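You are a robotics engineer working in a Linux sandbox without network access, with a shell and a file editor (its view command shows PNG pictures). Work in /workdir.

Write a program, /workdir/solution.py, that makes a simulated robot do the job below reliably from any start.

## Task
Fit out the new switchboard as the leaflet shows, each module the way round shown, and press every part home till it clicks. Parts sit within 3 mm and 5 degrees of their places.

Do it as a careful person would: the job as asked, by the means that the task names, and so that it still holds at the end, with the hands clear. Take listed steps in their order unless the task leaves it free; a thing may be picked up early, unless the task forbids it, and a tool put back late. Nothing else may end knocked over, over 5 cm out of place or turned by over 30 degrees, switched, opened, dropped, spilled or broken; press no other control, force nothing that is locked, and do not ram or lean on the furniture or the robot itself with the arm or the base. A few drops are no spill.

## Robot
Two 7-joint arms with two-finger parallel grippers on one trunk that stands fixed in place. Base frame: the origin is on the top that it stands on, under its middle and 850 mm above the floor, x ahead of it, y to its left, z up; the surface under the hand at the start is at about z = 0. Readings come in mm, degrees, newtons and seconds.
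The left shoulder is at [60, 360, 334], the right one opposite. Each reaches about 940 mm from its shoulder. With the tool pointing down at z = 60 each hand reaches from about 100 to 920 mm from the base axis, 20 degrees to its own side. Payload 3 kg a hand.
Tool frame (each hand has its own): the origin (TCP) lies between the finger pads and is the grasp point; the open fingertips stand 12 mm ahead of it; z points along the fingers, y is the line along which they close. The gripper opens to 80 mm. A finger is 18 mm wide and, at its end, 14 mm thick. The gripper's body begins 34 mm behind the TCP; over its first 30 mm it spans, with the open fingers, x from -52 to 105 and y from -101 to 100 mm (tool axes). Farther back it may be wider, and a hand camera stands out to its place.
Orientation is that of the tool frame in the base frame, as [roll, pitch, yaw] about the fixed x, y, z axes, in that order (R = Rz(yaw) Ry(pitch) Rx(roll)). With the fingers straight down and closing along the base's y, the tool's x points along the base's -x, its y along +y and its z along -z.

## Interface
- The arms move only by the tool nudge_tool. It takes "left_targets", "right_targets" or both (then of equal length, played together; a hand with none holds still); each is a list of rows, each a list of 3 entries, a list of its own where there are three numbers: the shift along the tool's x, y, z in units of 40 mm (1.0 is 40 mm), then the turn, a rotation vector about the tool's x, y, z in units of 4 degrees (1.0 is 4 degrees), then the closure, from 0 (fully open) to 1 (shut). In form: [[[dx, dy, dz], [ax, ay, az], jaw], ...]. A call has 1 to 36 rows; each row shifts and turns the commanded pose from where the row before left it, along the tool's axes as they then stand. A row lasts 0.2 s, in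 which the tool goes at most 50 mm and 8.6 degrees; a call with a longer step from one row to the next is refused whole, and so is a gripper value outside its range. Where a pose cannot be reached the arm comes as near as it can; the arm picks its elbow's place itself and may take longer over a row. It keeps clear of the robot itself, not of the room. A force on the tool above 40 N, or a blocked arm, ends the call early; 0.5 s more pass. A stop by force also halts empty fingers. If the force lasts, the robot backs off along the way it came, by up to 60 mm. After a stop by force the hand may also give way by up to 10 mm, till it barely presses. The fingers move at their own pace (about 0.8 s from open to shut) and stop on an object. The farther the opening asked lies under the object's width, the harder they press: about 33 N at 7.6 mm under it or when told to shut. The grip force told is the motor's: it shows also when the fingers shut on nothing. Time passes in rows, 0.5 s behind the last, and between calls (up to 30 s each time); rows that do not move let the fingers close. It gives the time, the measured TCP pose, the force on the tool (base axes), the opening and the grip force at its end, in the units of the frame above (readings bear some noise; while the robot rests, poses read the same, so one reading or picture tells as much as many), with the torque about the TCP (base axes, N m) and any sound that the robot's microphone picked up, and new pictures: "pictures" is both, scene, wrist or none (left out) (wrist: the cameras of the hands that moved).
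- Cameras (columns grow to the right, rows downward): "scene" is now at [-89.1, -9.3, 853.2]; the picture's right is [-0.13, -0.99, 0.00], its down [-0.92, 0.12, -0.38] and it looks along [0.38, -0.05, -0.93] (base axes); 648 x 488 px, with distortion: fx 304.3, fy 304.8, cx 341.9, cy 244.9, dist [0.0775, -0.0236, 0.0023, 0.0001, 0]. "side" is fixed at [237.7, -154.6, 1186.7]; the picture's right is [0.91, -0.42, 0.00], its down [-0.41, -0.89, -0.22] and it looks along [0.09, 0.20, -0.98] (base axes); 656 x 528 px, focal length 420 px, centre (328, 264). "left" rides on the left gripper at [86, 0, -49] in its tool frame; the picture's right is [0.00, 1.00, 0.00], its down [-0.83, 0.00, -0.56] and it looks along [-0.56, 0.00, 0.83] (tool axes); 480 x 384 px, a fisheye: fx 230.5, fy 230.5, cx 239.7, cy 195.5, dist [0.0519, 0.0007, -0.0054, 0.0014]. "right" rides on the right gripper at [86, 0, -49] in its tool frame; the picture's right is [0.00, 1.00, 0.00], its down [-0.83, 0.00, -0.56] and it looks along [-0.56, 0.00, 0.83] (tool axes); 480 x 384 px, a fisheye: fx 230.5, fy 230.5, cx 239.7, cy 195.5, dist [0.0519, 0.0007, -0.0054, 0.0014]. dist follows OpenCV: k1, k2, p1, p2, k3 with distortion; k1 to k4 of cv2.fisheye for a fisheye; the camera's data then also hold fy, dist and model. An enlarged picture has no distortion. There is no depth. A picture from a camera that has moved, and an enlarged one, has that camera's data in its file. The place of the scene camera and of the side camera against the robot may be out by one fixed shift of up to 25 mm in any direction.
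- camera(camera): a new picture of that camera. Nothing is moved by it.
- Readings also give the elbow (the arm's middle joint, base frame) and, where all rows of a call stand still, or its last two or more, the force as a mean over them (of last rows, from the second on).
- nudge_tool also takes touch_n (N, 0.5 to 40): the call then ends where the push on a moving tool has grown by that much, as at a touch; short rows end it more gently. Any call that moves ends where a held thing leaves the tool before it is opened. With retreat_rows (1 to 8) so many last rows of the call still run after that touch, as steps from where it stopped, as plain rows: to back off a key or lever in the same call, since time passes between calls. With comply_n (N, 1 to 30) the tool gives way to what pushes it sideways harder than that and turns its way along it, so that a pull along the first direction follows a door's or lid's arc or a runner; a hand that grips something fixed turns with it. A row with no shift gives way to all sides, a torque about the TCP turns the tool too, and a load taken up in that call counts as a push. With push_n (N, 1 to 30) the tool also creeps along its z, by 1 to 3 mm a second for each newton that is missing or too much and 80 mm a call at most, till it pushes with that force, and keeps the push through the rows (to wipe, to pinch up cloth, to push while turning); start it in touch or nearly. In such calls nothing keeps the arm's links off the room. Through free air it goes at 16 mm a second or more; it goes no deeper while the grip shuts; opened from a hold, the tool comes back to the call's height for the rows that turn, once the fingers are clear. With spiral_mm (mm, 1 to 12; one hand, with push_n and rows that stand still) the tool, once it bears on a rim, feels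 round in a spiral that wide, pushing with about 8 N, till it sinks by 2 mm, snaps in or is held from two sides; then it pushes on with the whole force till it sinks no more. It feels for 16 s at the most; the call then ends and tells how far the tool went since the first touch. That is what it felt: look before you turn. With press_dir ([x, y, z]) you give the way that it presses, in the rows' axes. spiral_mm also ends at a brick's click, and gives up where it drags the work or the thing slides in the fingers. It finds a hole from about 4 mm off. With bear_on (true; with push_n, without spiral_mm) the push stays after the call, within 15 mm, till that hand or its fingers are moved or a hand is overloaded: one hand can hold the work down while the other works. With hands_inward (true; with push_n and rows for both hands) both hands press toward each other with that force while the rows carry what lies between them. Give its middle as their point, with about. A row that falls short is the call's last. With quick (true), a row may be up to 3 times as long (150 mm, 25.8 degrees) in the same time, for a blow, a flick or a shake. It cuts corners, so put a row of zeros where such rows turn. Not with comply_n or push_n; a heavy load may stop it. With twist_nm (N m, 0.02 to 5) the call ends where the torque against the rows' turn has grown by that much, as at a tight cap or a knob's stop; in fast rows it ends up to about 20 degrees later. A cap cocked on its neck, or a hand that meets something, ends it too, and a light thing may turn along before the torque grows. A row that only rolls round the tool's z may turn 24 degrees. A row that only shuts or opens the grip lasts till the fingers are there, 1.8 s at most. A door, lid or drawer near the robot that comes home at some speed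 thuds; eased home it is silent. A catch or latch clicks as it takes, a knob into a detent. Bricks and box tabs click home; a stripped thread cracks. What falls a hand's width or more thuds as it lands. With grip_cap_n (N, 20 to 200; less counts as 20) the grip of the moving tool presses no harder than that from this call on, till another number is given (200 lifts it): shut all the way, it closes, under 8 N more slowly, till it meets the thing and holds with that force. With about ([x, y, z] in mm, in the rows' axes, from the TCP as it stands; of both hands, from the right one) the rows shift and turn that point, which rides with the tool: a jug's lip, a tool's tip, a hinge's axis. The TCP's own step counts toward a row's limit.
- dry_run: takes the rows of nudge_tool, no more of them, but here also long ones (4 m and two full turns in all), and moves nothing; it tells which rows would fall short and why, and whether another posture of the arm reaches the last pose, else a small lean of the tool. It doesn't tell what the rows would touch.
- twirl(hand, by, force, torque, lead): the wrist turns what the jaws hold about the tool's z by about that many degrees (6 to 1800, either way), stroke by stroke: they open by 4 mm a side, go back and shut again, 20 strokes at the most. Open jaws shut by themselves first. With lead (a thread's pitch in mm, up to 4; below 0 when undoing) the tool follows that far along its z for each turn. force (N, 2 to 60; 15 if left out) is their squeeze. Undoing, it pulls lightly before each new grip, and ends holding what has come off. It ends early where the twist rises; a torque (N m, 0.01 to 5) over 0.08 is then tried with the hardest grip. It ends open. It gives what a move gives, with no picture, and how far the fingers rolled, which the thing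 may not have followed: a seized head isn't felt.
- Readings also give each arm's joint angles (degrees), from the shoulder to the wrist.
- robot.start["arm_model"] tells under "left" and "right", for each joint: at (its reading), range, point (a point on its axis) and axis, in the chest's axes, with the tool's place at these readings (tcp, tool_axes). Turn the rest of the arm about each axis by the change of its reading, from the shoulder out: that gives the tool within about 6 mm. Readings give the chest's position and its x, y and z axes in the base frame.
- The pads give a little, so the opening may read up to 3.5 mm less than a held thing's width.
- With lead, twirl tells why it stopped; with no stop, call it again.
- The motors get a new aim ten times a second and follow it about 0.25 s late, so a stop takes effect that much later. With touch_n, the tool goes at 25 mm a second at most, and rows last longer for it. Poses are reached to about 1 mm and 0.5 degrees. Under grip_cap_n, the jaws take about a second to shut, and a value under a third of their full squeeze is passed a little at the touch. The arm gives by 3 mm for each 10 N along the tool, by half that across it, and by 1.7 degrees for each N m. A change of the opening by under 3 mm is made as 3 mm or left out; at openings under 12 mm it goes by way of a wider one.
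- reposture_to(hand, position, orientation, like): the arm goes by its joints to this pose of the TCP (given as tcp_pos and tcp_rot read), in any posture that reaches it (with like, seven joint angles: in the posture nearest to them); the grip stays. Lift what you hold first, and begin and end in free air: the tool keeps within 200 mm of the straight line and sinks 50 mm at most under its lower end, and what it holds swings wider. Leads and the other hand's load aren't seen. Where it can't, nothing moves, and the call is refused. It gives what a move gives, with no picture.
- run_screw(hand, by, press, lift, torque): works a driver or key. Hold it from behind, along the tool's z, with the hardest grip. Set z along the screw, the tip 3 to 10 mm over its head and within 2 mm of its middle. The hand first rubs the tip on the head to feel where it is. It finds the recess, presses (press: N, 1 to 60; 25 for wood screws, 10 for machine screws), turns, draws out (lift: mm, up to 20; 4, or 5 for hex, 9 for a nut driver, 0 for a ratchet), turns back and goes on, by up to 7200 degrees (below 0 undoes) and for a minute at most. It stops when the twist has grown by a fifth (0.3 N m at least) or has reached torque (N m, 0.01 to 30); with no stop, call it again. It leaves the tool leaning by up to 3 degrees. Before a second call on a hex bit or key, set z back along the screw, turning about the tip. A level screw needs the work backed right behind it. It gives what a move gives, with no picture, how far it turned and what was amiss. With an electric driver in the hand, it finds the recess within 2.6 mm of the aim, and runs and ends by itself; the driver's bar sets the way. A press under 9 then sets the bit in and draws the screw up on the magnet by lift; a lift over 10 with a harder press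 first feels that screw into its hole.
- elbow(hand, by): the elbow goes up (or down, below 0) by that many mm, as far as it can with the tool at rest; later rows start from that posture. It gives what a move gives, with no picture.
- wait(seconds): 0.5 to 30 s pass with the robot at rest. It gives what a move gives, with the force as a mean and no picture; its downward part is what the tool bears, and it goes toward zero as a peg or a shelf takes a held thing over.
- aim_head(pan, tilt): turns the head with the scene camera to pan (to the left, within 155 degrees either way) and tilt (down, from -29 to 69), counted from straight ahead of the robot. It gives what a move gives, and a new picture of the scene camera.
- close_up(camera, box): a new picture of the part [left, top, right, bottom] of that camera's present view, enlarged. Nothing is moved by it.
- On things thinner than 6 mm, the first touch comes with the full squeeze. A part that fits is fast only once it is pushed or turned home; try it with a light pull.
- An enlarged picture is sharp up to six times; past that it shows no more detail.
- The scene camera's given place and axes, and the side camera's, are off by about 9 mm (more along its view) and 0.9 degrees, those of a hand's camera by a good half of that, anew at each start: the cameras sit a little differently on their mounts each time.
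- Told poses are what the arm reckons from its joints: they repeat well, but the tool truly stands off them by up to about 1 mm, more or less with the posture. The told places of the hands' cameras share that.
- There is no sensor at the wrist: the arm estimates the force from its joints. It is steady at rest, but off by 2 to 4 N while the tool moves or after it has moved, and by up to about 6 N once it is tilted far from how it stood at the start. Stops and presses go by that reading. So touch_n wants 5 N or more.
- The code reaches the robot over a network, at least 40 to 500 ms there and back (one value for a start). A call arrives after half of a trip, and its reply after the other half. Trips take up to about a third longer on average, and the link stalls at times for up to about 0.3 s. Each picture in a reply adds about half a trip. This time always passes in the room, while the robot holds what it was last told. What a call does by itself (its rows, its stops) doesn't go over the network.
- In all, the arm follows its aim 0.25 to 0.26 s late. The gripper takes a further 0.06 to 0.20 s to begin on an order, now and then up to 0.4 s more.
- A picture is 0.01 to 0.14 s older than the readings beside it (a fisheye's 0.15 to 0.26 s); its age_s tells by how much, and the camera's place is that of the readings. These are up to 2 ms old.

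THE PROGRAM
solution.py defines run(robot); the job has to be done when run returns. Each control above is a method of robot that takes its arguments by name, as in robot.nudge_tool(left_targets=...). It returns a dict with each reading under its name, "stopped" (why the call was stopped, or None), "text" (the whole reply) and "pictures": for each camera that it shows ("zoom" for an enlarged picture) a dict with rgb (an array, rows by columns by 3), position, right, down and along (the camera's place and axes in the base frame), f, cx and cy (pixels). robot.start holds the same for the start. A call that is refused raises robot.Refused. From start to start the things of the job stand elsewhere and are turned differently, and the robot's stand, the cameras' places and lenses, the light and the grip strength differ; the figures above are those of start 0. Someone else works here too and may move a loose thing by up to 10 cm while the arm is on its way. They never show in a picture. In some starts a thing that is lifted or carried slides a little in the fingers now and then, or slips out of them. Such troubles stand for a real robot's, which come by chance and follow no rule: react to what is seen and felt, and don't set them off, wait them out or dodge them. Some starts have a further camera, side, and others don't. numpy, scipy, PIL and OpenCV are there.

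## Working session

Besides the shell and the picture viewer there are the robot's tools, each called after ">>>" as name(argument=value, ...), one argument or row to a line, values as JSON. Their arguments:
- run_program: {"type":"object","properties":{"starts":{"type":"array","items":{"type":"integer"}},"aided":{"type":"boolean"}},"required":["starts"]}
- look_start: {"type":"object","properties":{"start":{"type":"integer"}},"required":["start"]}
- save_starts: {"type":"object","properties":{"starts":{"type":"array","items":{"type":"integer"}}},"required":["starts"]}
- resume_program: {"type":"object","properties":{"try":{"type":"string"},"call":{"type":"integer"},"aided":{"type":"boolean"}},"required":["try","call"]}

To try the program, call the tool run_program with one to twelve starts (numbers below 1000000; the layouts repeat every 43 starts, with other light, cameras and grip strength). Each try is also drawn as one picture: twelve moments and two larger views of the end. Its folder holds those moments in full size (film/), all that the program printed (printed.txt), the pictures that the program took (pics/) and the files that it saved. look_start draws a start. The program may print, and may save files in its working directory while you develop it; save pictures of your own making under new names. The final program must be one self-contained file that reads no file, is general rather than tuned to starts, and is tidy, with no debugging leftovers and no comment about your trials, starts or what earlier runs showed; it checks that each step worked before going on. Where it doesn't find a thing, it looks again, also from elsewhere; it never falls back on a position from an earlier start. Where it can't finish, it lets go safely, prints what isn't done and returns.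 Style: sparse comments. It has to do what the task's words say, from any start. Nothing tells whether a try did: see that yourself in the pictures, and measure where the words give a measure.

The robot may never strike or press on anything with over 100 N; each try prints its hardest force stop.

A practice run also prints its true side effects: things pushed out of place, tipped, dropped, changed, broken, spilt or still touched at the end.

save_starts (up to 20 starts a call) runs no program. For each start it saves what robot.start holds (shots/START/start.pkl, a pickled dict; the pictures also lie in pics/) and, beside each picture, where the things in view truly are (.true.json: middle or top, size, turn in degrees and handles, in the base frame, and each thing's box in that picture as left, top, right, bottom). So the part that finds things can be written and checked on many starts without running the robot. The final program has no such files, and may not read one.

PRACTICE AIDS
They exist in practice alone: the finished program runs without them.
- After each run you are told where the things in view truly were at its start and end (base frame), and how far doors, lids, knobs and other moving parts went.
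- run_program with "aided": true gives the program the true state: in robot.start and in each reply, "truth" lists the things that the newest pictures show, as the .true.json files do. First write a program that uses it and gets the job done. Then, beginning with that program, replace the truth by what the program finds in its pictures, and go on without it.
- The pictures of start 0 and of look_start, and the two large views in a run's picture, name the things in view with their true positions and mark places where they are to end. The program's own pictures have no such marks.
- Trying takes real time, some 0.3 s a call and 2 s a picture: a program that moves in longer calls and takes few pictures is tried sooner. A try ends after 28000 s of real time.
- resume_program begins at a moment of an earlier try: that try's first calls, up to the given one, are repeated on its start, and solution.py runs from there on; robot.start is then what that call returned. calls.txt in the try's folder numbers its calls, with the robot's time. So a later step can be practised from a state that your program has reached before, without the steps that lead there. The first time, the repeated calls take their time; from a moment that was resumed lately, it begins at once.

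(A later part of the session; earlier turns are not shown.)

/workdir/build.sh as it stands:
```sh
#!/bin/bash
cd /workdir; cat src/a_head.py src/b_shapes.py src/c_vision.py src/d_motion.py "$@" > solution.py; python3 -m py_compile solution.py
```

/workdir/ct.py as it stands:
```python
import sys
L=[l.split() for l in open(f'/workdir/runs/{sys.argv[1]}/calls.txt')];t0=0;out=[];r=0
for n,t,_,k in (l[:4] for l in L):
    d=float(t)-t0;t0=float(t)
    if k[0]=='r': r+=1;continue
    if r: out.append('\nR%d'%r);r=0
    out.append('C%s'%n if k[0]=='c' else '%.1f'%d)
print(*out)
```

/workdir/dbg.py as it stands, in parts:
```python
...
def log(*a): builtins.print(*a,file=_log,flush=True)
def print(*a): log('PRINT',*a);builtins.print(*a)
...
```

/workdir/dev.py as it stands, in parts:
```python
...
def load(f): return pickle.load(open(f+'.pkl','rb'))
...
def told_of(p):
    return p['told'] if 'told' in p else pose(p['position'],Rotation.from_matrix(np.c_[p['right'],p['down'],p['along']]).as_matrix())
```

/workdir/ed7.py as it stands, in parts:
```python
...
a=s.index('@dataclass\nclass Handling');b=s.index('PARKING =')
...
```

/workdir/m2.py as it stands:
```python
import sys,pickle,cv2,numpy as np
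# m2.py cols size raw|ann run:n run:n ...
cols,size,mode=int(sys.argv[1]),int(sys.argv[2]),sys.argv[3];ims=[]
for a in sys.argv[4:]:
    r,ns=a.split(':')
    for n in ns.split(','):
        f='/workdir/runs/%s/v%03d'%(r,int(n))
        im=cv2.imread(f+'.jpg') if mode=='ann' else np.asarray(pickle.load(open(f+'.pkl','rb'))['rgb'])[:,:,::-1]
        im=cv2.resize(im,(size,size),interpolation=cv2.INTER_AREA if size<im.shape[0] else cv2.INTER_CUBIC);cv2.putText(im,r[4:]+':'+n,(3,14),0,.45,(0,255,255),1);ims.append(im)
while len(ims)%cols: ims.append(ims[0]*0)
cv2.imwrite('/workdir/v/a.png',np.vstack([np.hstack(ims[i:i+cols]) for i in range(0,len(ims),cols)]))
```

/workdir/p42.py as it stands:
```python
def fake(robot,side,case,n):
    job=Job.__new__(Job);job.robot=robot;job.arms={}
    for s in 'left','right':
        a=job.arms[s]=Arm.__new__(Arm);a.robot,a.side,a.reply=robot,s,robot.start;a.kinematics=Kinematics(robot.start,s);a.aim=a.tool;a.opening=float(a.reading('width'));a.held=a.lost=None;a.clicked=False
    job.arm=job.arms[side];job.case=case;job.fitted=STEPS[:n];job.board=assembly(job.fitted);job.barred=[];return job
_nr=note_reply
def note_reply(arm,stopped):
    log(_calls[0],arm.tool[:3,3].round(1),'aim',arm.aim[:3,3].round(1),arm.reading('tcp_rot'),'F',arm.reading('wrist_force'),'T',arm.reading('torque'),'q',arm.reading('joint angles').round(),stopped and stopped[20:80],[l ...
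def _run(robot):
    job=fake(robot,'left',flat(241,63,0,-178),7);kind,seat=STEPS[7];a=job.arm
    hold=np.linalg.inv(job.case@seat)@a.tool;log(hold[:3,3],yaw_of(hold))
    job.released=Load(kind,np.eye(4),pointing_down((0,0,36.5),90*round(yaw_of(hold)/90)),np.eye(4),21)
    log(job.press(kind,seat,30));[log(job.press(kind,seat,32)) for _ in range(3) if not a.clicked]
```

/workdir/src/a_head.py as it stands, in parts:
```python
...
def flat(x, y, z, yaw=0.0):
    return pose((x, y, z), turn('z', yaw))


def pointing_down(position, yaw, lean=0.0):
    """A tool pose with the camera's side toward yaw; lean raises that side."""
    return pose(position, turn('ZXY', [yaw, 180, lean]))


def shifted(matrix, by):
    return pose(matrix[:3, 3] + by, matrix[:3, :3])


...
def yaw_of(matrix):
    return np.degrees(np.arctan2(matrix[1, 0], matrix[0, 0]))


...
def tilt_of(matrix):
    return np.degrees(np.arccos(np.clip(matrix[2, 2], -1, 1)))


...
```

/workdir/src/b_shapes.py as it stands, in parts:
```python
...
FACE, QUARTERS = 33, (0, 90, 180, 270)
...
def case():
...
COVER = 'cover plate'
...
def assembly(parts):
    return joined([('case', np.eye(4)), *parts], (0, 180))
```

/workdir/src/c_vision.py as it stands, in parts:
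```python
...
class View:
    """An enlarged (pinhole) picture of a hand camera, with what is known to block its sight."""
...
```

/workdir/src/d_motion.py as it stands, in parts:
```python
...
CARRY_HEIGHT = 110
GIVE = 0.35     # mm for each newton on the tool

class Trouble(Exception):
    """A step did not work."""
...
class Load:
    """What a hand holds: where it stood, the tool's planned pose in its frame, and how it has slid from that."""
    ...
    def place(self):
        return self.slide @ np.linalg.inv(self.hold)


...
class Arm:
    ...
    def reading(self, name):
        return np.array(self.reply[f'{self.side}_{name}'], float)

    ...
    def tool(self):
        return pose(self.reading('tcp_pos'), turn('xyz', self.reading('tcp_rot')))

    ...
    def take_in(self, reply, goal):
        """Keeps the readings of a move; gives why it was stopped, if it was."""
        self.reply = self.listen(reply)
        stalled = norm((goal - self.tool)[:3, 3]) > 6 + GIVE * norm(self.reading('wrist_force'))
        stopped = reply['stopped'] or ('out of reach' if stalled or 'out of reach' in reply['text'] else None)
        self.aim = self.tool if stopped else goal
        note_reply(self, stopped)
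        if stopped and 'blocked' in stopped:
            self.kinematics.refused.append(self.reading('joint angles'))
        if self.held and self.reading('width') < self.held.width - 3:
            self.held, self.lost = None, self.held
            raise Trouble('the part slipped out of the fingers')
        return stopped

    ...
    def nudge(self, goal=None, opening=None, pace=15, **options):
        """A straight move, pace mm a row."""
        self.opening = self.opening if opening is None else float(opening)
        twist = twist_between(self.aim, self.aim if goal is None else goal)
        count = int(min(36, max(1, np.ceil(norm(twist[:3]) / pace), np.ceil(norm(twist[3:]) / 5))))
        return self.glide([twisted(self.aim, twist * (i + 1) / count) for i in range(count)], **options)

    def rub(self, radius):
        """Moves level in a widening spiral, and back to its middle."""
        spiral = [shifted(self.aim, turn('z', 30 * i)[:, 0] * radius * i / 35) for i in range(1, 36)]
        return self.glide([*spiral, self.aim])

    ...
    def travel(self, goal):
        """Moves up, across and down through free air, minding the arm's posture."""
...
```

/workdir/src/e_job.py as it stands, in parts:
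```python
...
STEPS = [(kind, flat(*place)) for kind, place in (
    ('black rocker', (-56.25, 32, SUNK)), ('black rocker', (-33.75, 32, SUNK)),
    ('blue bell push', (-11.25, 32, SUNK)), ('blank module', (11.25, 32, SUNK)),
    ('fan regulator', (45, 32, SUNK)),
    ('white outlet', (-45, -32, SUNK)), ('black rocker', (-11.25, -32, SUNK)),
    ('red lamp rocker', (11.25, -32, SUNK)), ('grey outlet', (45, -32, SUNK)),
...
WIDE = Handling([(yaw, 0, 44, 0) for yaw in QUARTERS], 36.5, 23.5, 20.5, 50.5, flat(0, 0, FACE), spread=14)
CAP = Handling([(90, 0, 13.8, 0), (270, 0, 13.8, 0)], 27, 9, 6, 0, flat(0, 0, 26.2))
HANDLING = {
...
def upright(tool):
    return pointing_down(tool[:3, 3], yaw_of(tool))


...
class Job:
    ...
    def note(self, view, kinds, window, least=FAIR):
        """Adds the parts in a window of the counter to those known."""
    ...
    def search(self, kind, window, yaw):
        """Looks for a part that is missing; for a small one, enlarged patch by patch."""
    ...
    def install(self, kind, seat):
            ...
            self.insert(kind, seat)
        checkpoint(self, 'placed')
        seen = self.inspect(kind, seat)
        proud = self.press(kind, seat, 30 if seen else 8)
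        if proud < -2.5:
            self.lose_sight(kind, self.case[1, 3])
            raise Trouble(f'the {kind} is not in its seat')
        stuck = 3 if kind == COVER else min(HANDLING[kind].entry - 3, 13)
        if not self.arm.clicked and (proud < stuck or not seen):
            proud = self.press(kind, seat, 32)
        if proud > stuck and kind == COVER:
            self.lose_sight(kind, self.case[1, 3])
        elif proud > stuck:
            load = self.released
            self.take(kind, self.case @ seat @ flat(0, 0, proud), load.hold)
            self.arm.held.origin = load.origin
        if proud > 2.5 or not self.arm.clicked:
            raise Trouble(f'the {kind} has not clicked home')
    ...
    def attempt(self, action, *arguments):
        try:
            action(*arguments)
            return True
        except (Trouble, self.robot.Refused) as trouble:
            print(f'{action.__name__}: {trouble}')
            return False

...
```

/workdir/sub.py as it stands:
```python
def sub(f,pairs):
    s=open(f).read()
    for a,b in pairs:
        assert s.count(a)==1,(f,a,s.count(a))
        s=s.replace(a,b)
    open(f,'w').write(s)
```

```bash
cd /workdir && awk '/===== knob/{f=1} /===== green/{f=0} f' runs/066_start41/log.txt | cut -c1-250; grep -n -i "knob" src/b_shapes.py; grep -h -B1 -A2 FORCE runs/066_start41/log.txt | cut -c1-150; python3 m2.py 3 480 raw 066_start41:53,54,55,56,57,58; ls v | head -80 | tr '\n' ' '
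```

```text
===== knob t 947.2 call 540
[v053] close knob [378.17 268.56   4.  ] 165.0 sup 0.69 ev 8 cost 91 hold -90
  lower end [ 0.43 -0.06 -0.9 ] [1.9 1.5 0. ] 37.2 
  gripped 24.8 33.6
  -- over t 987.8 call 564
[v054] held [-0.24  0.29 -0.49  0.07 -0.02 -0.  ] 0.67 0.74
case [-0.4  -0.4   0.18] 0.78
  lower end [-0.07 -0.18  1.69] [-1.1 -0.2  5.3] 23.6 
  reached 0.7 of -1
  -- placed t 995.5 call 570
[v055] inspect [ 0.13 -0.42  1.19  0.23  0.23 -0.  ] 0.77
case [-0.1   0.02  0.01] 0.83
  lower end [0.38 0.03 3.4 ] [ 0.2 -0.3  0.7] 0.0 ft hand): the force on the tool changed by as much as was asked; the c
   ! 580 [217. -32.  74.] w 0.0 ['heard: snap'] None
  press 1.4/1 1.4/2 1.2/9 1.2/11 1.0/16 0.1/18 CLICK
140:def bare_knob():
141:    """The knob as it shows on its side."""
181:    'knob': Shape(circle(24.2, 16) + circle(25.8, 0.2), drum(23.5, 0, 16) + drum(27.5, 2, 11),
206:    'knob': (bare_knob(), [(0, 94, 10, 25)]),
  lower end [0.28 0.33 3.2 ] [0.7 0.6 1.9] 14.0 eft hand): the force on the tool changed by as much as was asked; the 
   ! FORCE 457 stopped in row 1 (left hand): the force on the tool passed its limit at 42 N (the readings are from after the stop); the commanded pose
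   ! 457 [241.  28.  58.] w 14.0 ['heard: snap'] stopped in row 1 (left hand): the force on the tool passed its limit at 42 N (the readings are from a
  press 1.2/3 1.2/5 1.1/7 CLICK
a.png b.png f_027_start20_15.png f_027_start20_18.png f_033_start1_24.png f_033_start1_27.png f_034_start3_30.png f_034_start3_31.png m0.png m12.png m18.png m6.png o0 o1 
```

View /workdir/v/a.png

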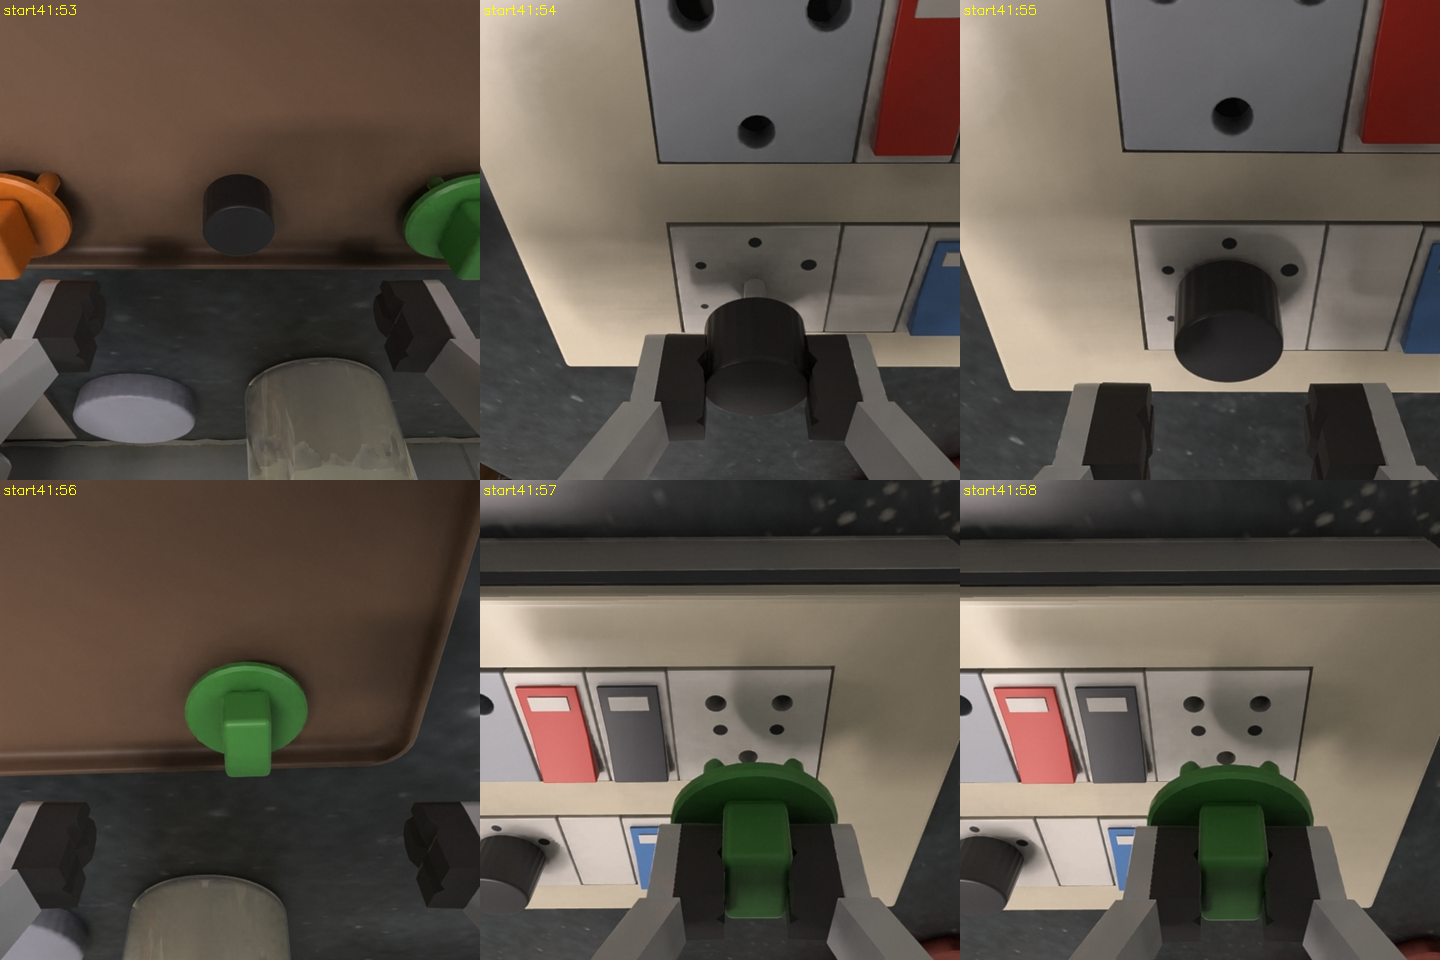

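```bash
cd /workdir && sed -n 1,5p p42.py > p43.py && cat >> p43.py <<'E'
def _run(robot):
    job=fake(robot,'left',flat(241,63,0,-178),7);a=job.arm
    for n in 4,5:
      kind,seat=STEPS[n]
      for name,spread,lean,pace in ('flat',14,0,15),('slow',14,0,.5),('lean',14,4,15):
        home=job.case@seat@flat(0,0,FACE)@pointing_down((0,0,12),270,lean)
        if name=='flat': a.travel(upright(shifted(home,(0,0,30))))
        for k in range(4):
            a.nudge(shifted(home,(0,0,16 if k%2==0 else 6)),opening=spread);rest=a.reading('wrist_force')[2]
            s=a.nudge(shifted(home,(0,0,-3.2)),pace=2,touch_n=9);tr=['T' if s else '-']
            for i in range(5):
                f=a.reading('wrist_force')[2]-rest;tr.append('%.1f/%.0f'%(a.tool[2,3]-home[2,3],f))
                if f>20: break
                s=a.nudge(shifted(a.aim,(0,0,-1.5)),pace=pace,touch_n=11)
                if s: tr.append('SPIKE');break
            log(kind,name,*tr,a.reading('joint angles').round())
      a.nudge(upright(shifted(home,(0,0,30))))
E
./build.sh src/e_job.py dbg.py p43.py
```

```text
(no output)
```

>>> resume_program(
  try="062_start42",
  call=506,
)

```text
start 42: the program ran to its end; ended at 1100 s after 151 calls; force stops 0; side effects: none; picture: runs/067_start42/film.png
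truly, at the start (base frame, mm): switchboard case middle [241.0, 67.0, 18.0], turned -178.0 degrees; black rocker middle [232.0, 367.0, 23.0], turned -83.0 degrees; black rocker middle [222.0, 446.0, 23.0], turned -83.0 degrees; blue bell push middle [246.0, 248.0, 23.0], turned -83.0 degrees; blank module middle [237.0, 327.0, 21.0], turned -83.0 degrees; fan regulator middle [308.0, 356.0, 25.0], turned -83.0 degrees; white outlet module middle [318.0, 277.0, 21.0], turned -83.0 degrees; black rocker middle [242.0, 287.0, 23.0], turned -83.0 degrees; red lamp rocker middle [227.0, 407.0, 23.0], turned -83.0 degrees; grey outlet module middle [298.0, 435.0, 21.0], turned -83.0 degrees; black fan knob middle [373.0, 364.0, 12.0], turned -83.0 degrees; green safety cap middle [363.0, 443.0, 17.0], turned -83.0 degrees; cover plate middle [264.0, -293.0, 20.0], turned -87.0 degrees; orange safety cap middle [383.0, 285.0, 17.0], turned -83.0 degrees; switchboard leaflet middle [544.0, 15.0, 133.0], turned -91.0 degrees; ceiling light switch middle [638.0, 424.0, 265.0], turned to 7.0 degrees (shut -7.0, open 7.0)
truly, at the end (base frame, mm): switchboard case middle [242.0, 62.0, 18.0], turned -178.0 degrees; black rocker middle [276.0, 30.0, 31.0], turned -178.0 degrees; black rocker middle [299.0, 31.0, 31.0], turned -179.0 degrees; blue bell push middle [254.0, 30.0, 31.0], turned -178.0 degrees; blank module middle [231.0, 29.0, 29.0], turned -179.0 degrees; fan regulator middle [198.0, 29.0, 33.0], turned -178.0 degrees; white outlet module middle [286.0, 95.0, 29.0], turned -178.0 degrees; black rocker middle [252.0, 93.0, 31.0], turned -178.0 degrees; red lamp rocker middle [230.0, 91.0, 46.0], turned -178.0 degrees; grey outlet module middle [298.0, 435.0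, 21.0], turned -83.0 degrees; black fan knob middle [373.0, 364.0, 12.0], turned -83.0 degrees; green safety cap middle [363.0, 443.0, 17.0], turned -83.0 degrees; cover plate middle [264.0, -293.0, 20.0], turned -87.0 degrees; orange safety cap middle [383.0, 285.0, 17.0], turned -83.0 degrees; kettle lid middle [423.0, -666.0, 185.0], turned to -0.0 degrees (shut 0.0, open 80.0); switchboard leaflet middle [544.0, 15.0, 133.0], turned -91.0 degrees
truly, parts that move: ceiling light switch turns from -7 (shut) to 7 (open) degrees: 7 at the start, 7 to 7 on the way, 7 at the end; kettle lid turns from 0 (shut) to 80 (open) degrees: -0 at the start, -0 to -0 on the way, -0 at the end; kettle switch turns from 0 (shut) to 12 (open) degrees: 0 at the start, 0 to 0 on the way, 0 at the end
```

```bash
cd /workdir; cut -c1-200 runs/067_start42/log.txt
```

```text
fan regulator flat T 0.1/2 0.1/5 0.0/13 0.0/17 0.0/25 [ 97.  11. -23. 161.  26.  10. -40.]
fan regulator flat T 0.2/4 0.2/7 0.1/16 0.1/20 0.1/28 [ 97.  11. -23. 161.  26.  10. -40.]
fan regulator flat T 0.1/4 0.1/7 0.0/15 0.0/19 0.0/27 [ 97.  11. -23. 161.  26.  10. -39.]
fan regulator flat T 0.0/3 0.0/6 -0.1/14 -0.1/18 -0.1/26 [ 96.  11. -22. 161.  25.  10. -39.]
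fan regulator slow T 0.3/3 0.3/6 0.2/15 0.2/19 0.2/27 [ 96.  11. -22. 161.  25.  10. -39.]
fan regulator slow T 0.2/2 0.2/6 0.1/14 0.1/18 0.1/26 [ 96.  11. -22. 161.  25.  10. -38.]
fan regulator slow T 0.1/5 0.1/8 0.0/16 0.0/20 0.0/28 [ 95.  11. -22. 161.  25.  10. -38.]
fan regulator slow T 0.1/4 0.1/7 0.0/15 0.0/19 0.0/27 [ 95.  10. -21. 161.  24.  10. -38.]
fan regulator lean T 0.6/-1 0.6/3 0.6/10 0.5/14 0.5/22 [100.  11. -27. 160.  16.  14. -31.]
fan regulator lean T 0.8/3 0.7/6 0.7/13 0.6/16 0.6/24 [100.  11. -27. 160.  16.  15. -31.]
fan regulator lean T 0.9/2 0.9/6 0.8/13 0.8/16 0.7/24 [ 99.  11. -27. 160.  15.  15. -30.]
fan regulator lean T 0.7/5 0.6/8 0.6/15 0.6/19 0.5/26 [ 98.  11. -26. 160.  15.  15. -30.]
white outlet flat T 1.3/3 SPIKE [ 61.   8.  -9. 164.   8.   8. -44.]
white outlet flat T 1.1/4 1.0/10 1.0/11 1.0/14 0.8/20 [ 60.   8.  -8. 164.  10.   8. -46.]
white outlet flat T 1.5/3 SPIKE [ 60.   8.  -8. 164.  10.   8. -45.]
white outlet flat T 1.3/2 1.2/8 SPIKE [ 60.   8.  -9. 164.   8.   8. -44.]
   ! 103 [285.  97.  58.] w 13.3 ['heard: snap'] None
white outlet slow T 1.4/3 1.3/8 1.2/12 1.1/18 0.0/20 [ 60.   8.  -8. 164.  10.   8. -45.]
white outlet slow T 0.1/3 0.1/6 0.0/13 0.0/20 0.0/22 [ 60.   8.  -8. 164.   9.   8. -45.]
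white outlet slow T 0.0/1 -0.1/4 -0.1/10 -0.1/13 -0.2/20 [ 59.   8.  -7. 164.   8.   7. -44.]
white outlet slow T 0.1/3 0.1/6 0.1/12 0.0/18 0.0/22 [ 59.   8.  -7. 164.   8.   8. -44.]
white outlet lean T 0.5/2 0.5/4 0.5/12 0.4/14 0.4/19 [ 64.   8. -13. 163.  -1.  12. -36.]
white outlet lean T 0.7/2 0.6/5 0.6/11 0.6/14 0.6/21 [ 64.   8. -13. 163.  -2.  12. -36.]
white outlet lean T 0.8/1 0.8/4 0.7/10 0.7/13 0.7/20 [ 64.   8. -13. 163.  -2.  12. -35.]
white outlet lean T 0.6/2 0.5/4 0.5/11 0.5/14 0.4/19 [ 63.   8. -12. 163.  -2.  12. -36.]
END calls 151
```

```bash
cd /workdir && cat > sn.py <<'E'
import glob,re,collections,sys
import numpy as np
rows=[]
for f in sorted(glob.glob('runs/*_start*/log.txt')):
    if not 20<=int(f[5:8])<67: continue
    kind=None;F=None;sn=[]
    for l in open(f):
        m=re.search(r'===== (.*) t ',l)
        if m:
            if sn: print('LATE',f[5:-8],kind,sn)
            kind=m.group(1);sn=[]
        if 'FORCE' in l: F=True
        if 'heard' in l and ('snap' in l or 'click' in l): sn.append(re.sub(r'\s+',' ',l[5:75]))
        if l.startswith('  press'):
            t=[tuple(map(float,x.split('/'))) for x in l.split() if '/' in x]
            rows.append((f[5:-8],kind,t,F,sn,'NO CLICK' not in l));F=None;sn=[]
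print(len(rows))
print('multi',sum(len(r[4])>1 for r in rows))
for r in rows:
    if len(r[4])>1: print(r[0],r[1],r[2][-3:],r[3],r[4])
d=[(r[2][-2][0]-r[2][-1][0],r) for r in rows if r[5] and not r[3] and len(r[2])>1]
print(np.histogram([x[0] for x in d],[-1,.15,.35,.55,.75,.95,1.15,1.35,1.6,9]))
print(collections.Counter(x[1][1] for x in d if x[0]<.45))
print(collections.Counter(re.search(r"\['heard.*?\]",s+']').group(0) for r in rows for s in r[4]))
print('single',collections.Counter(r[1] for r in rows if r[5] and len(r[2])==1))
E
python3 sn.py | cut -c1-260 | head -70; python3 ct.py 062_start42 | sed -n 15,24p | cut -c1-200; ls runs/062_start42/film
```

```text
LATE 023_start11 green cap ["669 [160. -87. 63.] w 13.4 ['heard: snap'] stopped in row 7 (left han"]
LATE 033_start17 black rocker ["134 [247. -48. 100.] w 0.0 ['heard: snap'] None "]
LATE 056_start120 blue bell push ["186 [265. -97. 99.] w 0.0 ['heard: snap'] None "]
1372
multi 0
(array([  5,   6,  28, 102, 330, 333, 146, 121, 201]), array([-1.  ,  0.15,  0.35,  0.55,  0.75,  0.95,  1.15,  1.35,  1.6 ,
        9.  ]))
Counter({'black rocker': 9, 'blue bell push': 6, 'red lamp rocker': 3, 'grey outlet': 1, 'blank module': 1, 'knob': 1})
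R12 0.9 0.8 
R5 C173 4.2 0.8 1.4 2.2 1.0 1.8 
R9 C189 1.0 1.4 1.8 1.0 1.6 C195 1.1 0.8 1.0 2.4 0.8 0.8 0.8 0.8 0.8 0.8 0.8 0.8 0.8 1.8 1.6 
R7 C218 3.8 0.8 1.4 2.2 1.0 1.8 
R8 C233 0.9 C235 1.0 1.4 2.3 1.0 1.6 C241 1.4 0.8 1.0 2.5 0.8 0.8 0.7 0.8 0.8 0.8 0.8 0.8 0.8 0.8 1.8 1.6 
R7 C265 4.1 0.8 1.7 1.8 1.0 1.7 
R10 C282 0.9 1.4 1.8 1.0 1.6 C288 1.1 0.8 1.1 1.6 0.8 0.8 0.8 0.7 0.8 0.8 0.8 0.8 0.8 0.8 0.8 0.8 0.8 0.8 1.8 1.6 
R8 C317 5.1 0.8 1.2 2.8 1.7 1.8 
R10 C334 1.0 1.4 2.0 1.5 1.5 C340 1.6 0.8 1.0 3.1 0.9 0.8 1.0 1.6 1.4 
R7 C357 5.1 0.8 1.6 1.8 1.7 1.8 
00_0s.png
01_50s.png
02_91s.png
03_153s.png
04_243s.png
05_375s.png
06_518s.png
07_723s.png
08_892s.png
09_1097s.png
10_1280s.png
11_1522s.pngTraceback (most recent call last):
  File "/workdir/sn.py", line 24, in <module>
    print(collections.Counter(re.search(r"\['heard.*?\]",s+']').group(0) for r in rows for s in r[4]))
          ~~~~~~~~~~~~~~~~~~~^^^^^^^^^^^^^^^^^^^^^^^^^^^^^^^^^^^^^^^^^^^^^^^^^^^^^^^^^^^^^^^^^^^^^^^^
    self.update(iterable, **kwds)
    ~~~~~~~~~~~^^^^^^^^^^^^^^^^^^
    _count_elements(self, iterable)
    ~~~~~~~~~~~~~~~^^^^^^^^^^^^^^^^
  File "/workdir/sn.py", line 24, in <genexpr>
    print(collections.Counter(re.search(r"\['heard.*?\]",s+']').group(0) for r in rows for s in r[4]))
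                              ^^^^^^^^^^^^^^^^^^^^^^^^^^^^^^^^^^^^^^^
AttributeError: 'NoneType' object has no attribute 'group'
```

```bash
cd /workdir && cat >> sn.py <<'E'
E
python3 - <<'E'
s=open('/workdir/sn.py').read().split("print(collections.Counter(re.search")[0]
s+='''
for k in sorted({r[1] for r in rows if r[1]}):
    f=np.array([r[2][-2][1] for x,r in d if r[1]==k and .6<x<1.4]);h=np.array([r[2][-1][0] for x,r in d if r[1]==k])
    print(k,len(f),np.percentile(f,[0,10,50,90,98,100]),np.percentile(h,[0,10,50,90,98,100]).round(1))
'''
exec(s)
E
grep -h -B2 -A3 "NO CLICK" runs/05[567]_start*/log.txt | grep "  press" | cut -c1-200;  grep -h -B3 "! 186 " runs/056_start120/log.txt | cut -c1-200; grep -h -B3 "! 134 " runs/033_start17/log.txt | cut -c1-200; sed -n '/    def press/,/    def install/p' src/e_job.py
```

```text
LATE 023_start11 green cap ["669 [160. -87. 63.] w 13.4 ['heard: snap'] stopped in row 7 (left han"]
LATE 033_start17 black rocker ["134 [247. -48. 100.] w 0.0 ['heard: snap'] None "]
LATE 056_start120 blue bell push ["186 [265. -97. 99.] w 0.0 ['heard: snap'] None "]
1372
multi 0
(array([  5,   6,  28, 102, 330, 333, 146, 121, 201]), array([-1.  ,  0.15,  0.35,  0.55,  0.75,  0.95,  1.15,  1.35,  1.6 ,
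        9.  ]))
Counter({'black rocker': 9, 'blue bell push': 6, 'red lamp rocker': 3, 'grey outlet': 1, 'blank module': 1, 'knob': 1})
black rocker 143 [ 9.   11.   16.   23.8  28.16 30.  ] [-0.7 -0.4  0.3  1.1  1.3  1.5]
blank module 23 [ 8.    9.2  12.   12.   15.24 17.  ] [-0.5 -0.2  0.4  1.1  1.5  1.6]
blue bell push 53 [ 9.   11.   15.   24.8  27.96 28.  ] [-0.8 -0.4  0.3  1.1  1.3  1.4]
cover plate 93 [ 2. 13. 17. 20. 21. 21.] [-0.5  0.1  0.4  0.6  0.7  0.9]
fan regulator 96 [ 4. 14. 18. 22. 25. 26.] [-0.6 -0.3  0.   0.2  0.4  0.5]
green cap 84 [ 9.   12.   16.   20.   21.34 22.  ] [0.3 0.6 1.  1.2 1.5 1.6]
grey outlet 90 [ 3. 14. 18. 21. 24. 24.] [-0.5 -0.3  0.   0.3  0.5  1.1]
knob 84 [12.   16.   19.   22.   24.34 25.  ] [-0.3 -0.2  0.1  0.4  0.6  0.8]
orange cap 80 [ 3. 11. 16. 20. 22. 22.] [0.4 0.6 0.9 1.2 1.4 1.5]
red lamp rocker 51 [ 8. 10. 15. 22. 26. 28.] [-0.7 -0.3  0.3  1.1  1.2  1.8]
white outlet 95 [ 4.   14.   18.   20.   23.12 25.  ] [-0.6 -0.3  0.   0.3  0.4  0.6]
  press 7.6/0 7.3/2 7.3/5 7.2/10 7.2/13 7.2/18 7.1/20 5.5/19 2.7/15 1.5/17 1.5/19 1.4/24 1.3/26 1.1/31 NO CLICK
  press 14.4/1 13.5/1 12.4/4 12.4/8 10.9/8 9.2/7 8.9/10 8.1/12 7.6/15 6.6/16 6.5/22 6.4/24 4.0/24 1.5/19 1.4/25 1.4/28 1.3/31 NO CLICK
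  press 1.6/1 1.5/4 1.5/9 1.5/12 1.4/18 1.4/21 1.3/27 1.3/30 -0.3/32 CLICK
case [0.33 0.04 0.01] 0.78
  lower end [ 0.24 -0.79  9.6 ] [2.  0.1 0.8] 0.0 eft hand): the force on the tool changed by as much as was asked; the 
  press 7.6/0 7.3/2 7.3/5 7.2/10 7.2/13 7.2/18 7.1/20 5.5/19 2.7/15 1.5/17 1.5/19 1.4/24 1.3/26 1.1/31 NO CLICK
   ! 186 [265. -97.  99.] w 0.0 ['heard: snap'] None
case [0.45 0.29 0.05] 0.64
  lower end [ 0.26  0.85 17.  ] [-1.3 -1.3  5.1]
  press 15.0/3 15.0/6 14.7/9 12.6/7 10.7/6 10.0/10 9.0/10 8.2/12 7.4/15 7.4/17 5.7/17 3.3/15 2.5/17 1.4/20 1.3/24 1.2/27 0.8/32 NO CLICK
   ! 134 [247. -48. 100.] w 0.0 ['heard: snap'] None
    def press(self, kind, seat, most):
        """Presses a part down with growing force till it clicks; gives how far over its seat it stayed."""
        arm, way = self.arm, HANDLING[kind]
        home = self.case @ seat @ way.spot @ pointing_down((0, 0, FINGER_REACH), yaw_of(self.released.hold))
        hover = shifted(home, (0, 0, way.entry + 6))
        above = at_height(home, max(hover[2, 3], arm.aim[2, 3]))
        if self.failures(home) or arm.nudge(above, opening=way.spread):
            arm.travel(upright(hover))
        arm.nudge(hover, opening=way.spread)
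        rest, posture = arm.reading('wrist_force')[2], arm.reading('joint angles')
        self.lower(shifted(home, (0, 0, -2)), way.entry)
        trace = []
        rubs = [4.5, 3.5, 2.5] if kind == COVER else []
        for _ in range(24):
            trace.append('%.1f/%.0f' % (arm.tool[2, 3] - home[2, 3], arm.reading('wrist_force')[2] - rest))
            clicked, force = arm.clicked, arm.reading('wrist_force')[2] - rest
            if force > (22 if clicked else most) or arm.tool[2, 3] < home[2, 3] - 3:
                break
            if rubs and force > 7 and arm.tool[2, 3] > home[2, 3] + 3:
                # The cover lies on the modules' heads; slid about, it drops over them.
                trace.append('RUB')
                arm.rub(rubs.pop())
            elif arm.nudge(shifted(arm.aim, (0, 0, -1.5))) or clicked:
                break
        log('  press', *trace, 'CLICK' if arm.clicked else 'NO CLICK')
        proud = arm.tool[2, 3] - home[2, 3]
        if not arm.clicked and force < most and proud > 0:
            # The arm has stalled at a joint's limit; the next press begins in another posture.
            self.barred.append(home)
            arm.kinematics.refused.append(posture)
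        arm.nudge(shifted(hover, (0, 0, 10)), pace=8)
        arm.nudge(upright(arm.aim), opening=80)
        return proud

    def install(self, kind, seat):
```

```bash
cd /workdir && cat > ed35.py <<'E'
from sub import sub
s=open('src/e_job.py').read()
a=s.index("        trace = []\n");b=s.index("    def install(")
s=s[:a]+'''        trace = []
        rubs = [4.5, 3.5, 2.5] if kind == COVER else []
        for _ in range(36):
            proud, force = arm.tool[2, 3] - home[2, 3], arm.reading('wrist_force')[2] - rest
            trace.append('%s%.1f/%.0f' % ('*' * ('snap' in arm.reply['text']), proud, force))
            if force > most or proud < -3:
                break
            step = np.clip((most + 1 - force) * GIVE, 0.6, 1.5)
            if rubs and force > 7 and proud > 3:
                # The cover lies on the modules' heads; slid about, it drops over them.
                trace.append('RUB')
                arm.rub(rubs.pop())
            elif arm.nudge(shifted(arm.aim, (0, 0, -step)), pace=0.55) == OUT_OF_REACH:
                break
        log('  press', *trace, 'CLICK' if arm.clicked else 'NO CLICK')
        arm.nudge(shifted(hover, (0, 0, 10)), pace=8)
        arm.nudge(upright(arm.aim), opening=80)
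        if force <= most and proud >= -3:
            self.barred.append(home)
            arm.kinematics.refused.append(posture)
            raise Trouble(f'the arm cannot press the {kind} in this posture')
        return proud

'''+s[b:]
open('src/e_job.py','w').write(s)
sub('src/e_job.py',[
('''        """Presses a part down with growing force till it clicks; gives how far over its seat it stayed."""
''','''        """Presses a part down with a force that grows to the most; gives how far over its seat it stayed.

        A part that clicks at a jolt may spring out again, so the press goes on past the click.
        """
''')])
sub('src/d_motion.py',[
("('out of reach' if stalled or 'out of reach' in reply['text'] else None)","(OUT_OF_REACH if stalled or OUT_OF_REACH in reply['text'] else None)"),
("GIVE = 0.35 ","OUT_OF_REACH = 'out of reach'\nGIVE = 0.35 ")])
E
python3 ed35.py; sed -n 1,5p p42.py > p44.py; cat >> p44.py <<'E'
def _run(robot):
    job=fake(robot,'left',flat(241,63,0,-178),7);a=job.arm
    for n in 7,6,5,0,1,2,3:
        kind,seat=STEPS[n];a.clicked=False;log('==',kind)
        job.released=Load(kind,np.eye(4),pointing_down((0,0,36.5),270),np.eye(4),21)
        a.travel(job.case@seat@pointing_down((0,0,80),270))
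        for _ in range(3):
            if job.attempt(job.press,kind,seat,30): break
        if n==5: break
E
./build.sh src/e_job.py dbg.py p44.py
```

```text
(no output)
```

>>> resume_program(
  try="062_start42",
  call=506,
)

```text
start 42: the program ran to its end; ended at 997 s after 56 calls; force stops 2, the hardest at 42 N; side effects: none; picture: runs/068_start42/film.png
truly, at the start (base frame, mm): switchboard case middle [241.0, 67.0, 18.0], turned -178.0 degrees; black rocker middle [232.0, 367.0, 23.0], turned -83.0 degrees; black rocker middle [222.0, 446.0, 23.0], turned -83.0 degrees; blue bell push middle [246.0, 248.0, 23.0], turned -83.0 degrees; blank module middle [237.0, 327.0, 21.0], turned -83.0 degrees; fan regulator middle [308.0, 356.0, 25.0], turned -83.0 degrees; white outlet module middle [318.0, 277.0, 21.0], turned -83.0 degrees; black rocker middle [242.0, 287.0, 23.0], turned -83.0 degrees; red lamp rocker middle [227.0, 407.0, 23.0], turned -83.0 degrees; grey outlet module middle [298.0, 435.0, 21.0], turned -83.0 degrees; black fan knob middle [373.0, 364.0, 12.0], turned -83.0 degrees; green safety cap middle [363.0, 443.0, 17.0], turned -83.0 degrees; cover plate middle [264.0, -293.0, 20.0], turned -87.0 degrees; orange safety cap middle [383.0, 285.0, 17.0], turned -83.0 degrees; switchboard leaflet middle [544.0, 15.0, 133.0], turned -91.0 degrees; ceiling light switch middle [638.0, 424.0, 265.0], turned to 7.0 degrees (shut -7.0, open 7.0)
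truly, at the end (base frame, mm): switchboard case middle [242.0, 62.0, 18.0], turned -179.0 degrees; black rocker middle [276.0, 31.0, 31.0], turned -179.0 degrees; black rocker middle [299.0, 31.0, 31.0], turned -179.0 degrees; blue bell push middle [254.0, 30.0, 31.0], turned -179.0 degrees; blank module middle [231.0, 30.0, 29.0], turned -179.0 degrees; fan regulator middle [198.0, 29.0, 33.0], turned -178.0 degrees; white outlet module middle [286.0, 96.0, 29.0], turned -179.0 degrees; black rocker middle [252.0, 95.0, 31.0], turned -179.0 degrees; red lamp rocker middle [230.0, 94.0, 31.0], turned -178.0 degrees; grey outlet module middle [298.0, 435.0, 21.0], turned -83.0 degrees; black fan knob middle [373.0, 364.0, 12.0], turned -83.0 degrees; green safety cap middle [363.0, 443.0, 17.0], turned -83.0 degrees; cover plate middle [264.0, -293.0, 20.0], turned -87.0 degrees; orange safety cap middle [383.0, 285.0, 17.0], turned -83.0 degrees; kettle lid middle [423.0, -666.0, 185.0], turned to -0.0 degrees (shut 0.0, open 80.0); switchboard leaflet middle [544.0, 15.0, 133.0], turned -91.0 degrees
truly, parts that move: ceiling light switch turns from -7 (shut) to 7 (open) degrees: 7 at the start, 7 to 7 on the way, 7 at the end; kettle lid turns from 0 (shut) to 80 (open) degrees: -0 at the start, -0 to -0 on the way, -0 at the end
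```

```bash
cd /workdir; cut -c1-250 runs/068_start42/log.txt
```

```text
== red lamp rocker
  lower end [-0.7  -0.14 13.4 ] [-0.7 -1.3  3.4] 0.0 ft hand): the force on the tool changed by as much as was asked; the c
   ! 17 [224. 103.  60.] w 0.0 ['heard: snap'] None
   ! FORCE 18 stopped in row 3 (left hand): the force on the tool passed its limit at 40 N (the readings are from after the stop); the commanded pose is now the measured one
   ! FORCE 22 stopped in row 3 (left hand): the force on the tool passed its limit at 42 N (the readings are from after the stop); the commanded pose is now the measured one
  press 11.4/-1 10.2/-1 8.5/4 7.7/10 6.7/15 5.3/11 3.9/10 2.5/16 1.3/12 1.2/22 *-0.5/25 -0.3/-1 -0.6/14 -0.7/19 -0.8/25 -0.6/3 -0.8/13 -0.8/19 -0.9/24 -1.0/33 CLICK
== black rocker
  lower end [-0.28 -0.13  2.1 ] [-1.3 -1.3  5.2] 0.0 eft hand): the force on the tool changed by as much as was asked; the 
  press 0.1/2 0.0/6 0.0/15 -0.1/19 -0.1/29 -0.1/29 -0.2/34 NO CLICK
== white outlet
  lower end [ 0.44 -0.75  3.2 ] [-1.8 -0.4  4.9] 14.0 eft hand): the force on the tool changed by as much as was asked; the 
   ! 52 [285.  96.  58.] w 14.0 ['heard: snap'] None
  press 1.2/0 1.1/5 1.1/10 1.0/14 *0.2/21 0.2/24 0.2/32 CLICK
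END calls 56
```

```bash
cd /workdir && cat > ed36.py <<'E'
from sub import sub
sub('src/e_job.py',[
("""            if force > most or proud < -3:
                break
            step = np.clip((most + 1 - force) * GIVE, 0.6, 1.5)
""","""            ended = force > (22 if arm.clicked and proud < 0.4 else most) or proud < -3
            if ended:
                break
"""),
("(0, 0, -step)), pace=0.55)","(0, 0, -1.5 if force < 20 else -0.9)), pace=0.55)"),
("        if force <= most and proud >= -3:\n","        if not ended:\n"),
("        if not self.arm.clicked and (proud < stuck or not seen):\n","        if not seen or not self.arm.clicked and proud < stuck:\n"),
("flat(0, 0, 26.2))","flat(0, 0, 27))"),
])
E
python3 ed36.py; cat runs/062_start41/pics/608_zoom.json; cat > t83.py <<'E'
from dev import *
import json
exec(open('src/d_motion.py').read());log=lambda *a:None
exec(open('src/e_job.py').read())
d,arms,side=pickle.load(open('runs/066_start41/state528.pk','rb'))
def pr(S): print([(s.kind,s.place[:3,3].round(1).tolist(),round(yaw_of(s.place)),round(tilt_of(s.place),1),round(s.support,2),round(s.evidence)) for s in S])
j=Job.__new__(Job);j.case=flat(273,-14,0,156);j.fitted=STEPS[:9];j.board=assembly(j.fitted);j.seen=[];j.dropped={COVER:-14}
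for n,w in (608,(265,-50,130)),(592,(278,-16,42)),(625,(278,-16,42)),(754,(265,-50,130)):
    p=json.load(open(f'runs/062_start41/pics/{n}_zoom.json'));p['rgb']=cv2.imread(f'runs/062_start41/pics/{n}_zoom.png')[:,:,::-1]
    v=View(p,told_of(p),arms['right']['mount'],[]);t=time.time();pr(j.note(v,[COVER],w));print(n,round(time.time()-t))
E
python3 t83.py; sed -n '/    def approach/,/    def lower/p' src/e_job.py
```

```text
{"position": [430.3, -21.4, 269.2], "right": [0.001, -1.0, 0.0008], "down": [-0.8274, -0.0004, 0.5617], "along": [-0.5617, -0.0011, -0.8274], "f": 202.0, "cx": 234.7, "cy": 290.8, "age_s": 0.202}[('cover plate', [270.2, -21.9, 43.7], 156, np.float64(2.5), np.float64(0.77), 95)]
608 4
[('cover plate', [273.9, -18.2, 42.2], -24, np.float64(2.9), np.float64(0.63), 50)]
592 11
[('cover plate', [273.9, -18.4, 41.4], -25, np.float64(3.0), np.float64(0.62), 48)]
625 12
[('cover plate', [276.1, -9.5, 43.9], 155, np.float64(2.4), np.float64(0.77), 97)]
754 4
    def approach(self, kind, seat):
        """Brings the hand over a part of this kind, as a fresh close look shows it; gives the part and the hold."""
        wanted = [kind, *fallen_kinds(kind)]

        def order(option):
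            cost, _, part = option
            astray = part.kind in FALLEN or is_over(self.case, part.place)
            return astray != (kind in self.dropped), -part.evidence if astray else cost

        for _ in range(20):
            options = [(*self.choose_hold(part, seat), part) for part in self.seen if part.kind in wanted]
            options = [option for option in options if option[0] < np.inf]
            if not options:
                if not self.searches:
                    break
                self.search(kind, *self.searches.pop(0))
                continue
            _, hold, part = min(options, key=order)
            self.seen = [other for other in self.seen if apart(other.place, part.place) > 30]
            self.reach(self.vantage(part, hold))
            x, y, z = part.place[:3, 3]
            view = self.arm.look(corners(kind, part.place) if kind == COVER else square(x, y, 50, z + 21))
            upset = part.kind in FALLEN or kind in self.dropped
            for part in self.note(view, wanted if kind == COVER else SMALL_PARTS + wanted[1:] * upset, (x, y, 42)):
                show(view, [(SHAPES[part.kind], part.place)])
                if part.kind in wanted:
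                    cost, hold = self.choose_hold(part, seat)
                    log('close', part.kind, part.place[:3, 3], round(yaw_of(part.place), 1), 'sup %.2f ev %.0f cost %.0f' % (part.support, part.evidence, cost), 'hold', round(yaw_of(hold)))
                    ready = cost < np.inf and is_near(self.vantage(part, hold), self.arm.aim, 8)
                    if part.support < GOOD or ready and part.kind in FALLEN and not self.is_solid(part):
                        self.seen.remove(part)
                    elif ready:
                        return part, hold
        raise Trouble(f'no {kind} is to be seen within reach')

    def lower(self, goal, gap):
```

```bash
cd /workdir && python3 final.py && ./build.sh src/e_job.py dbg.py
```

```text
undefined set()
unused set()
unused attrs set()
1575 lines; longest 120 ; over 125: 0
```

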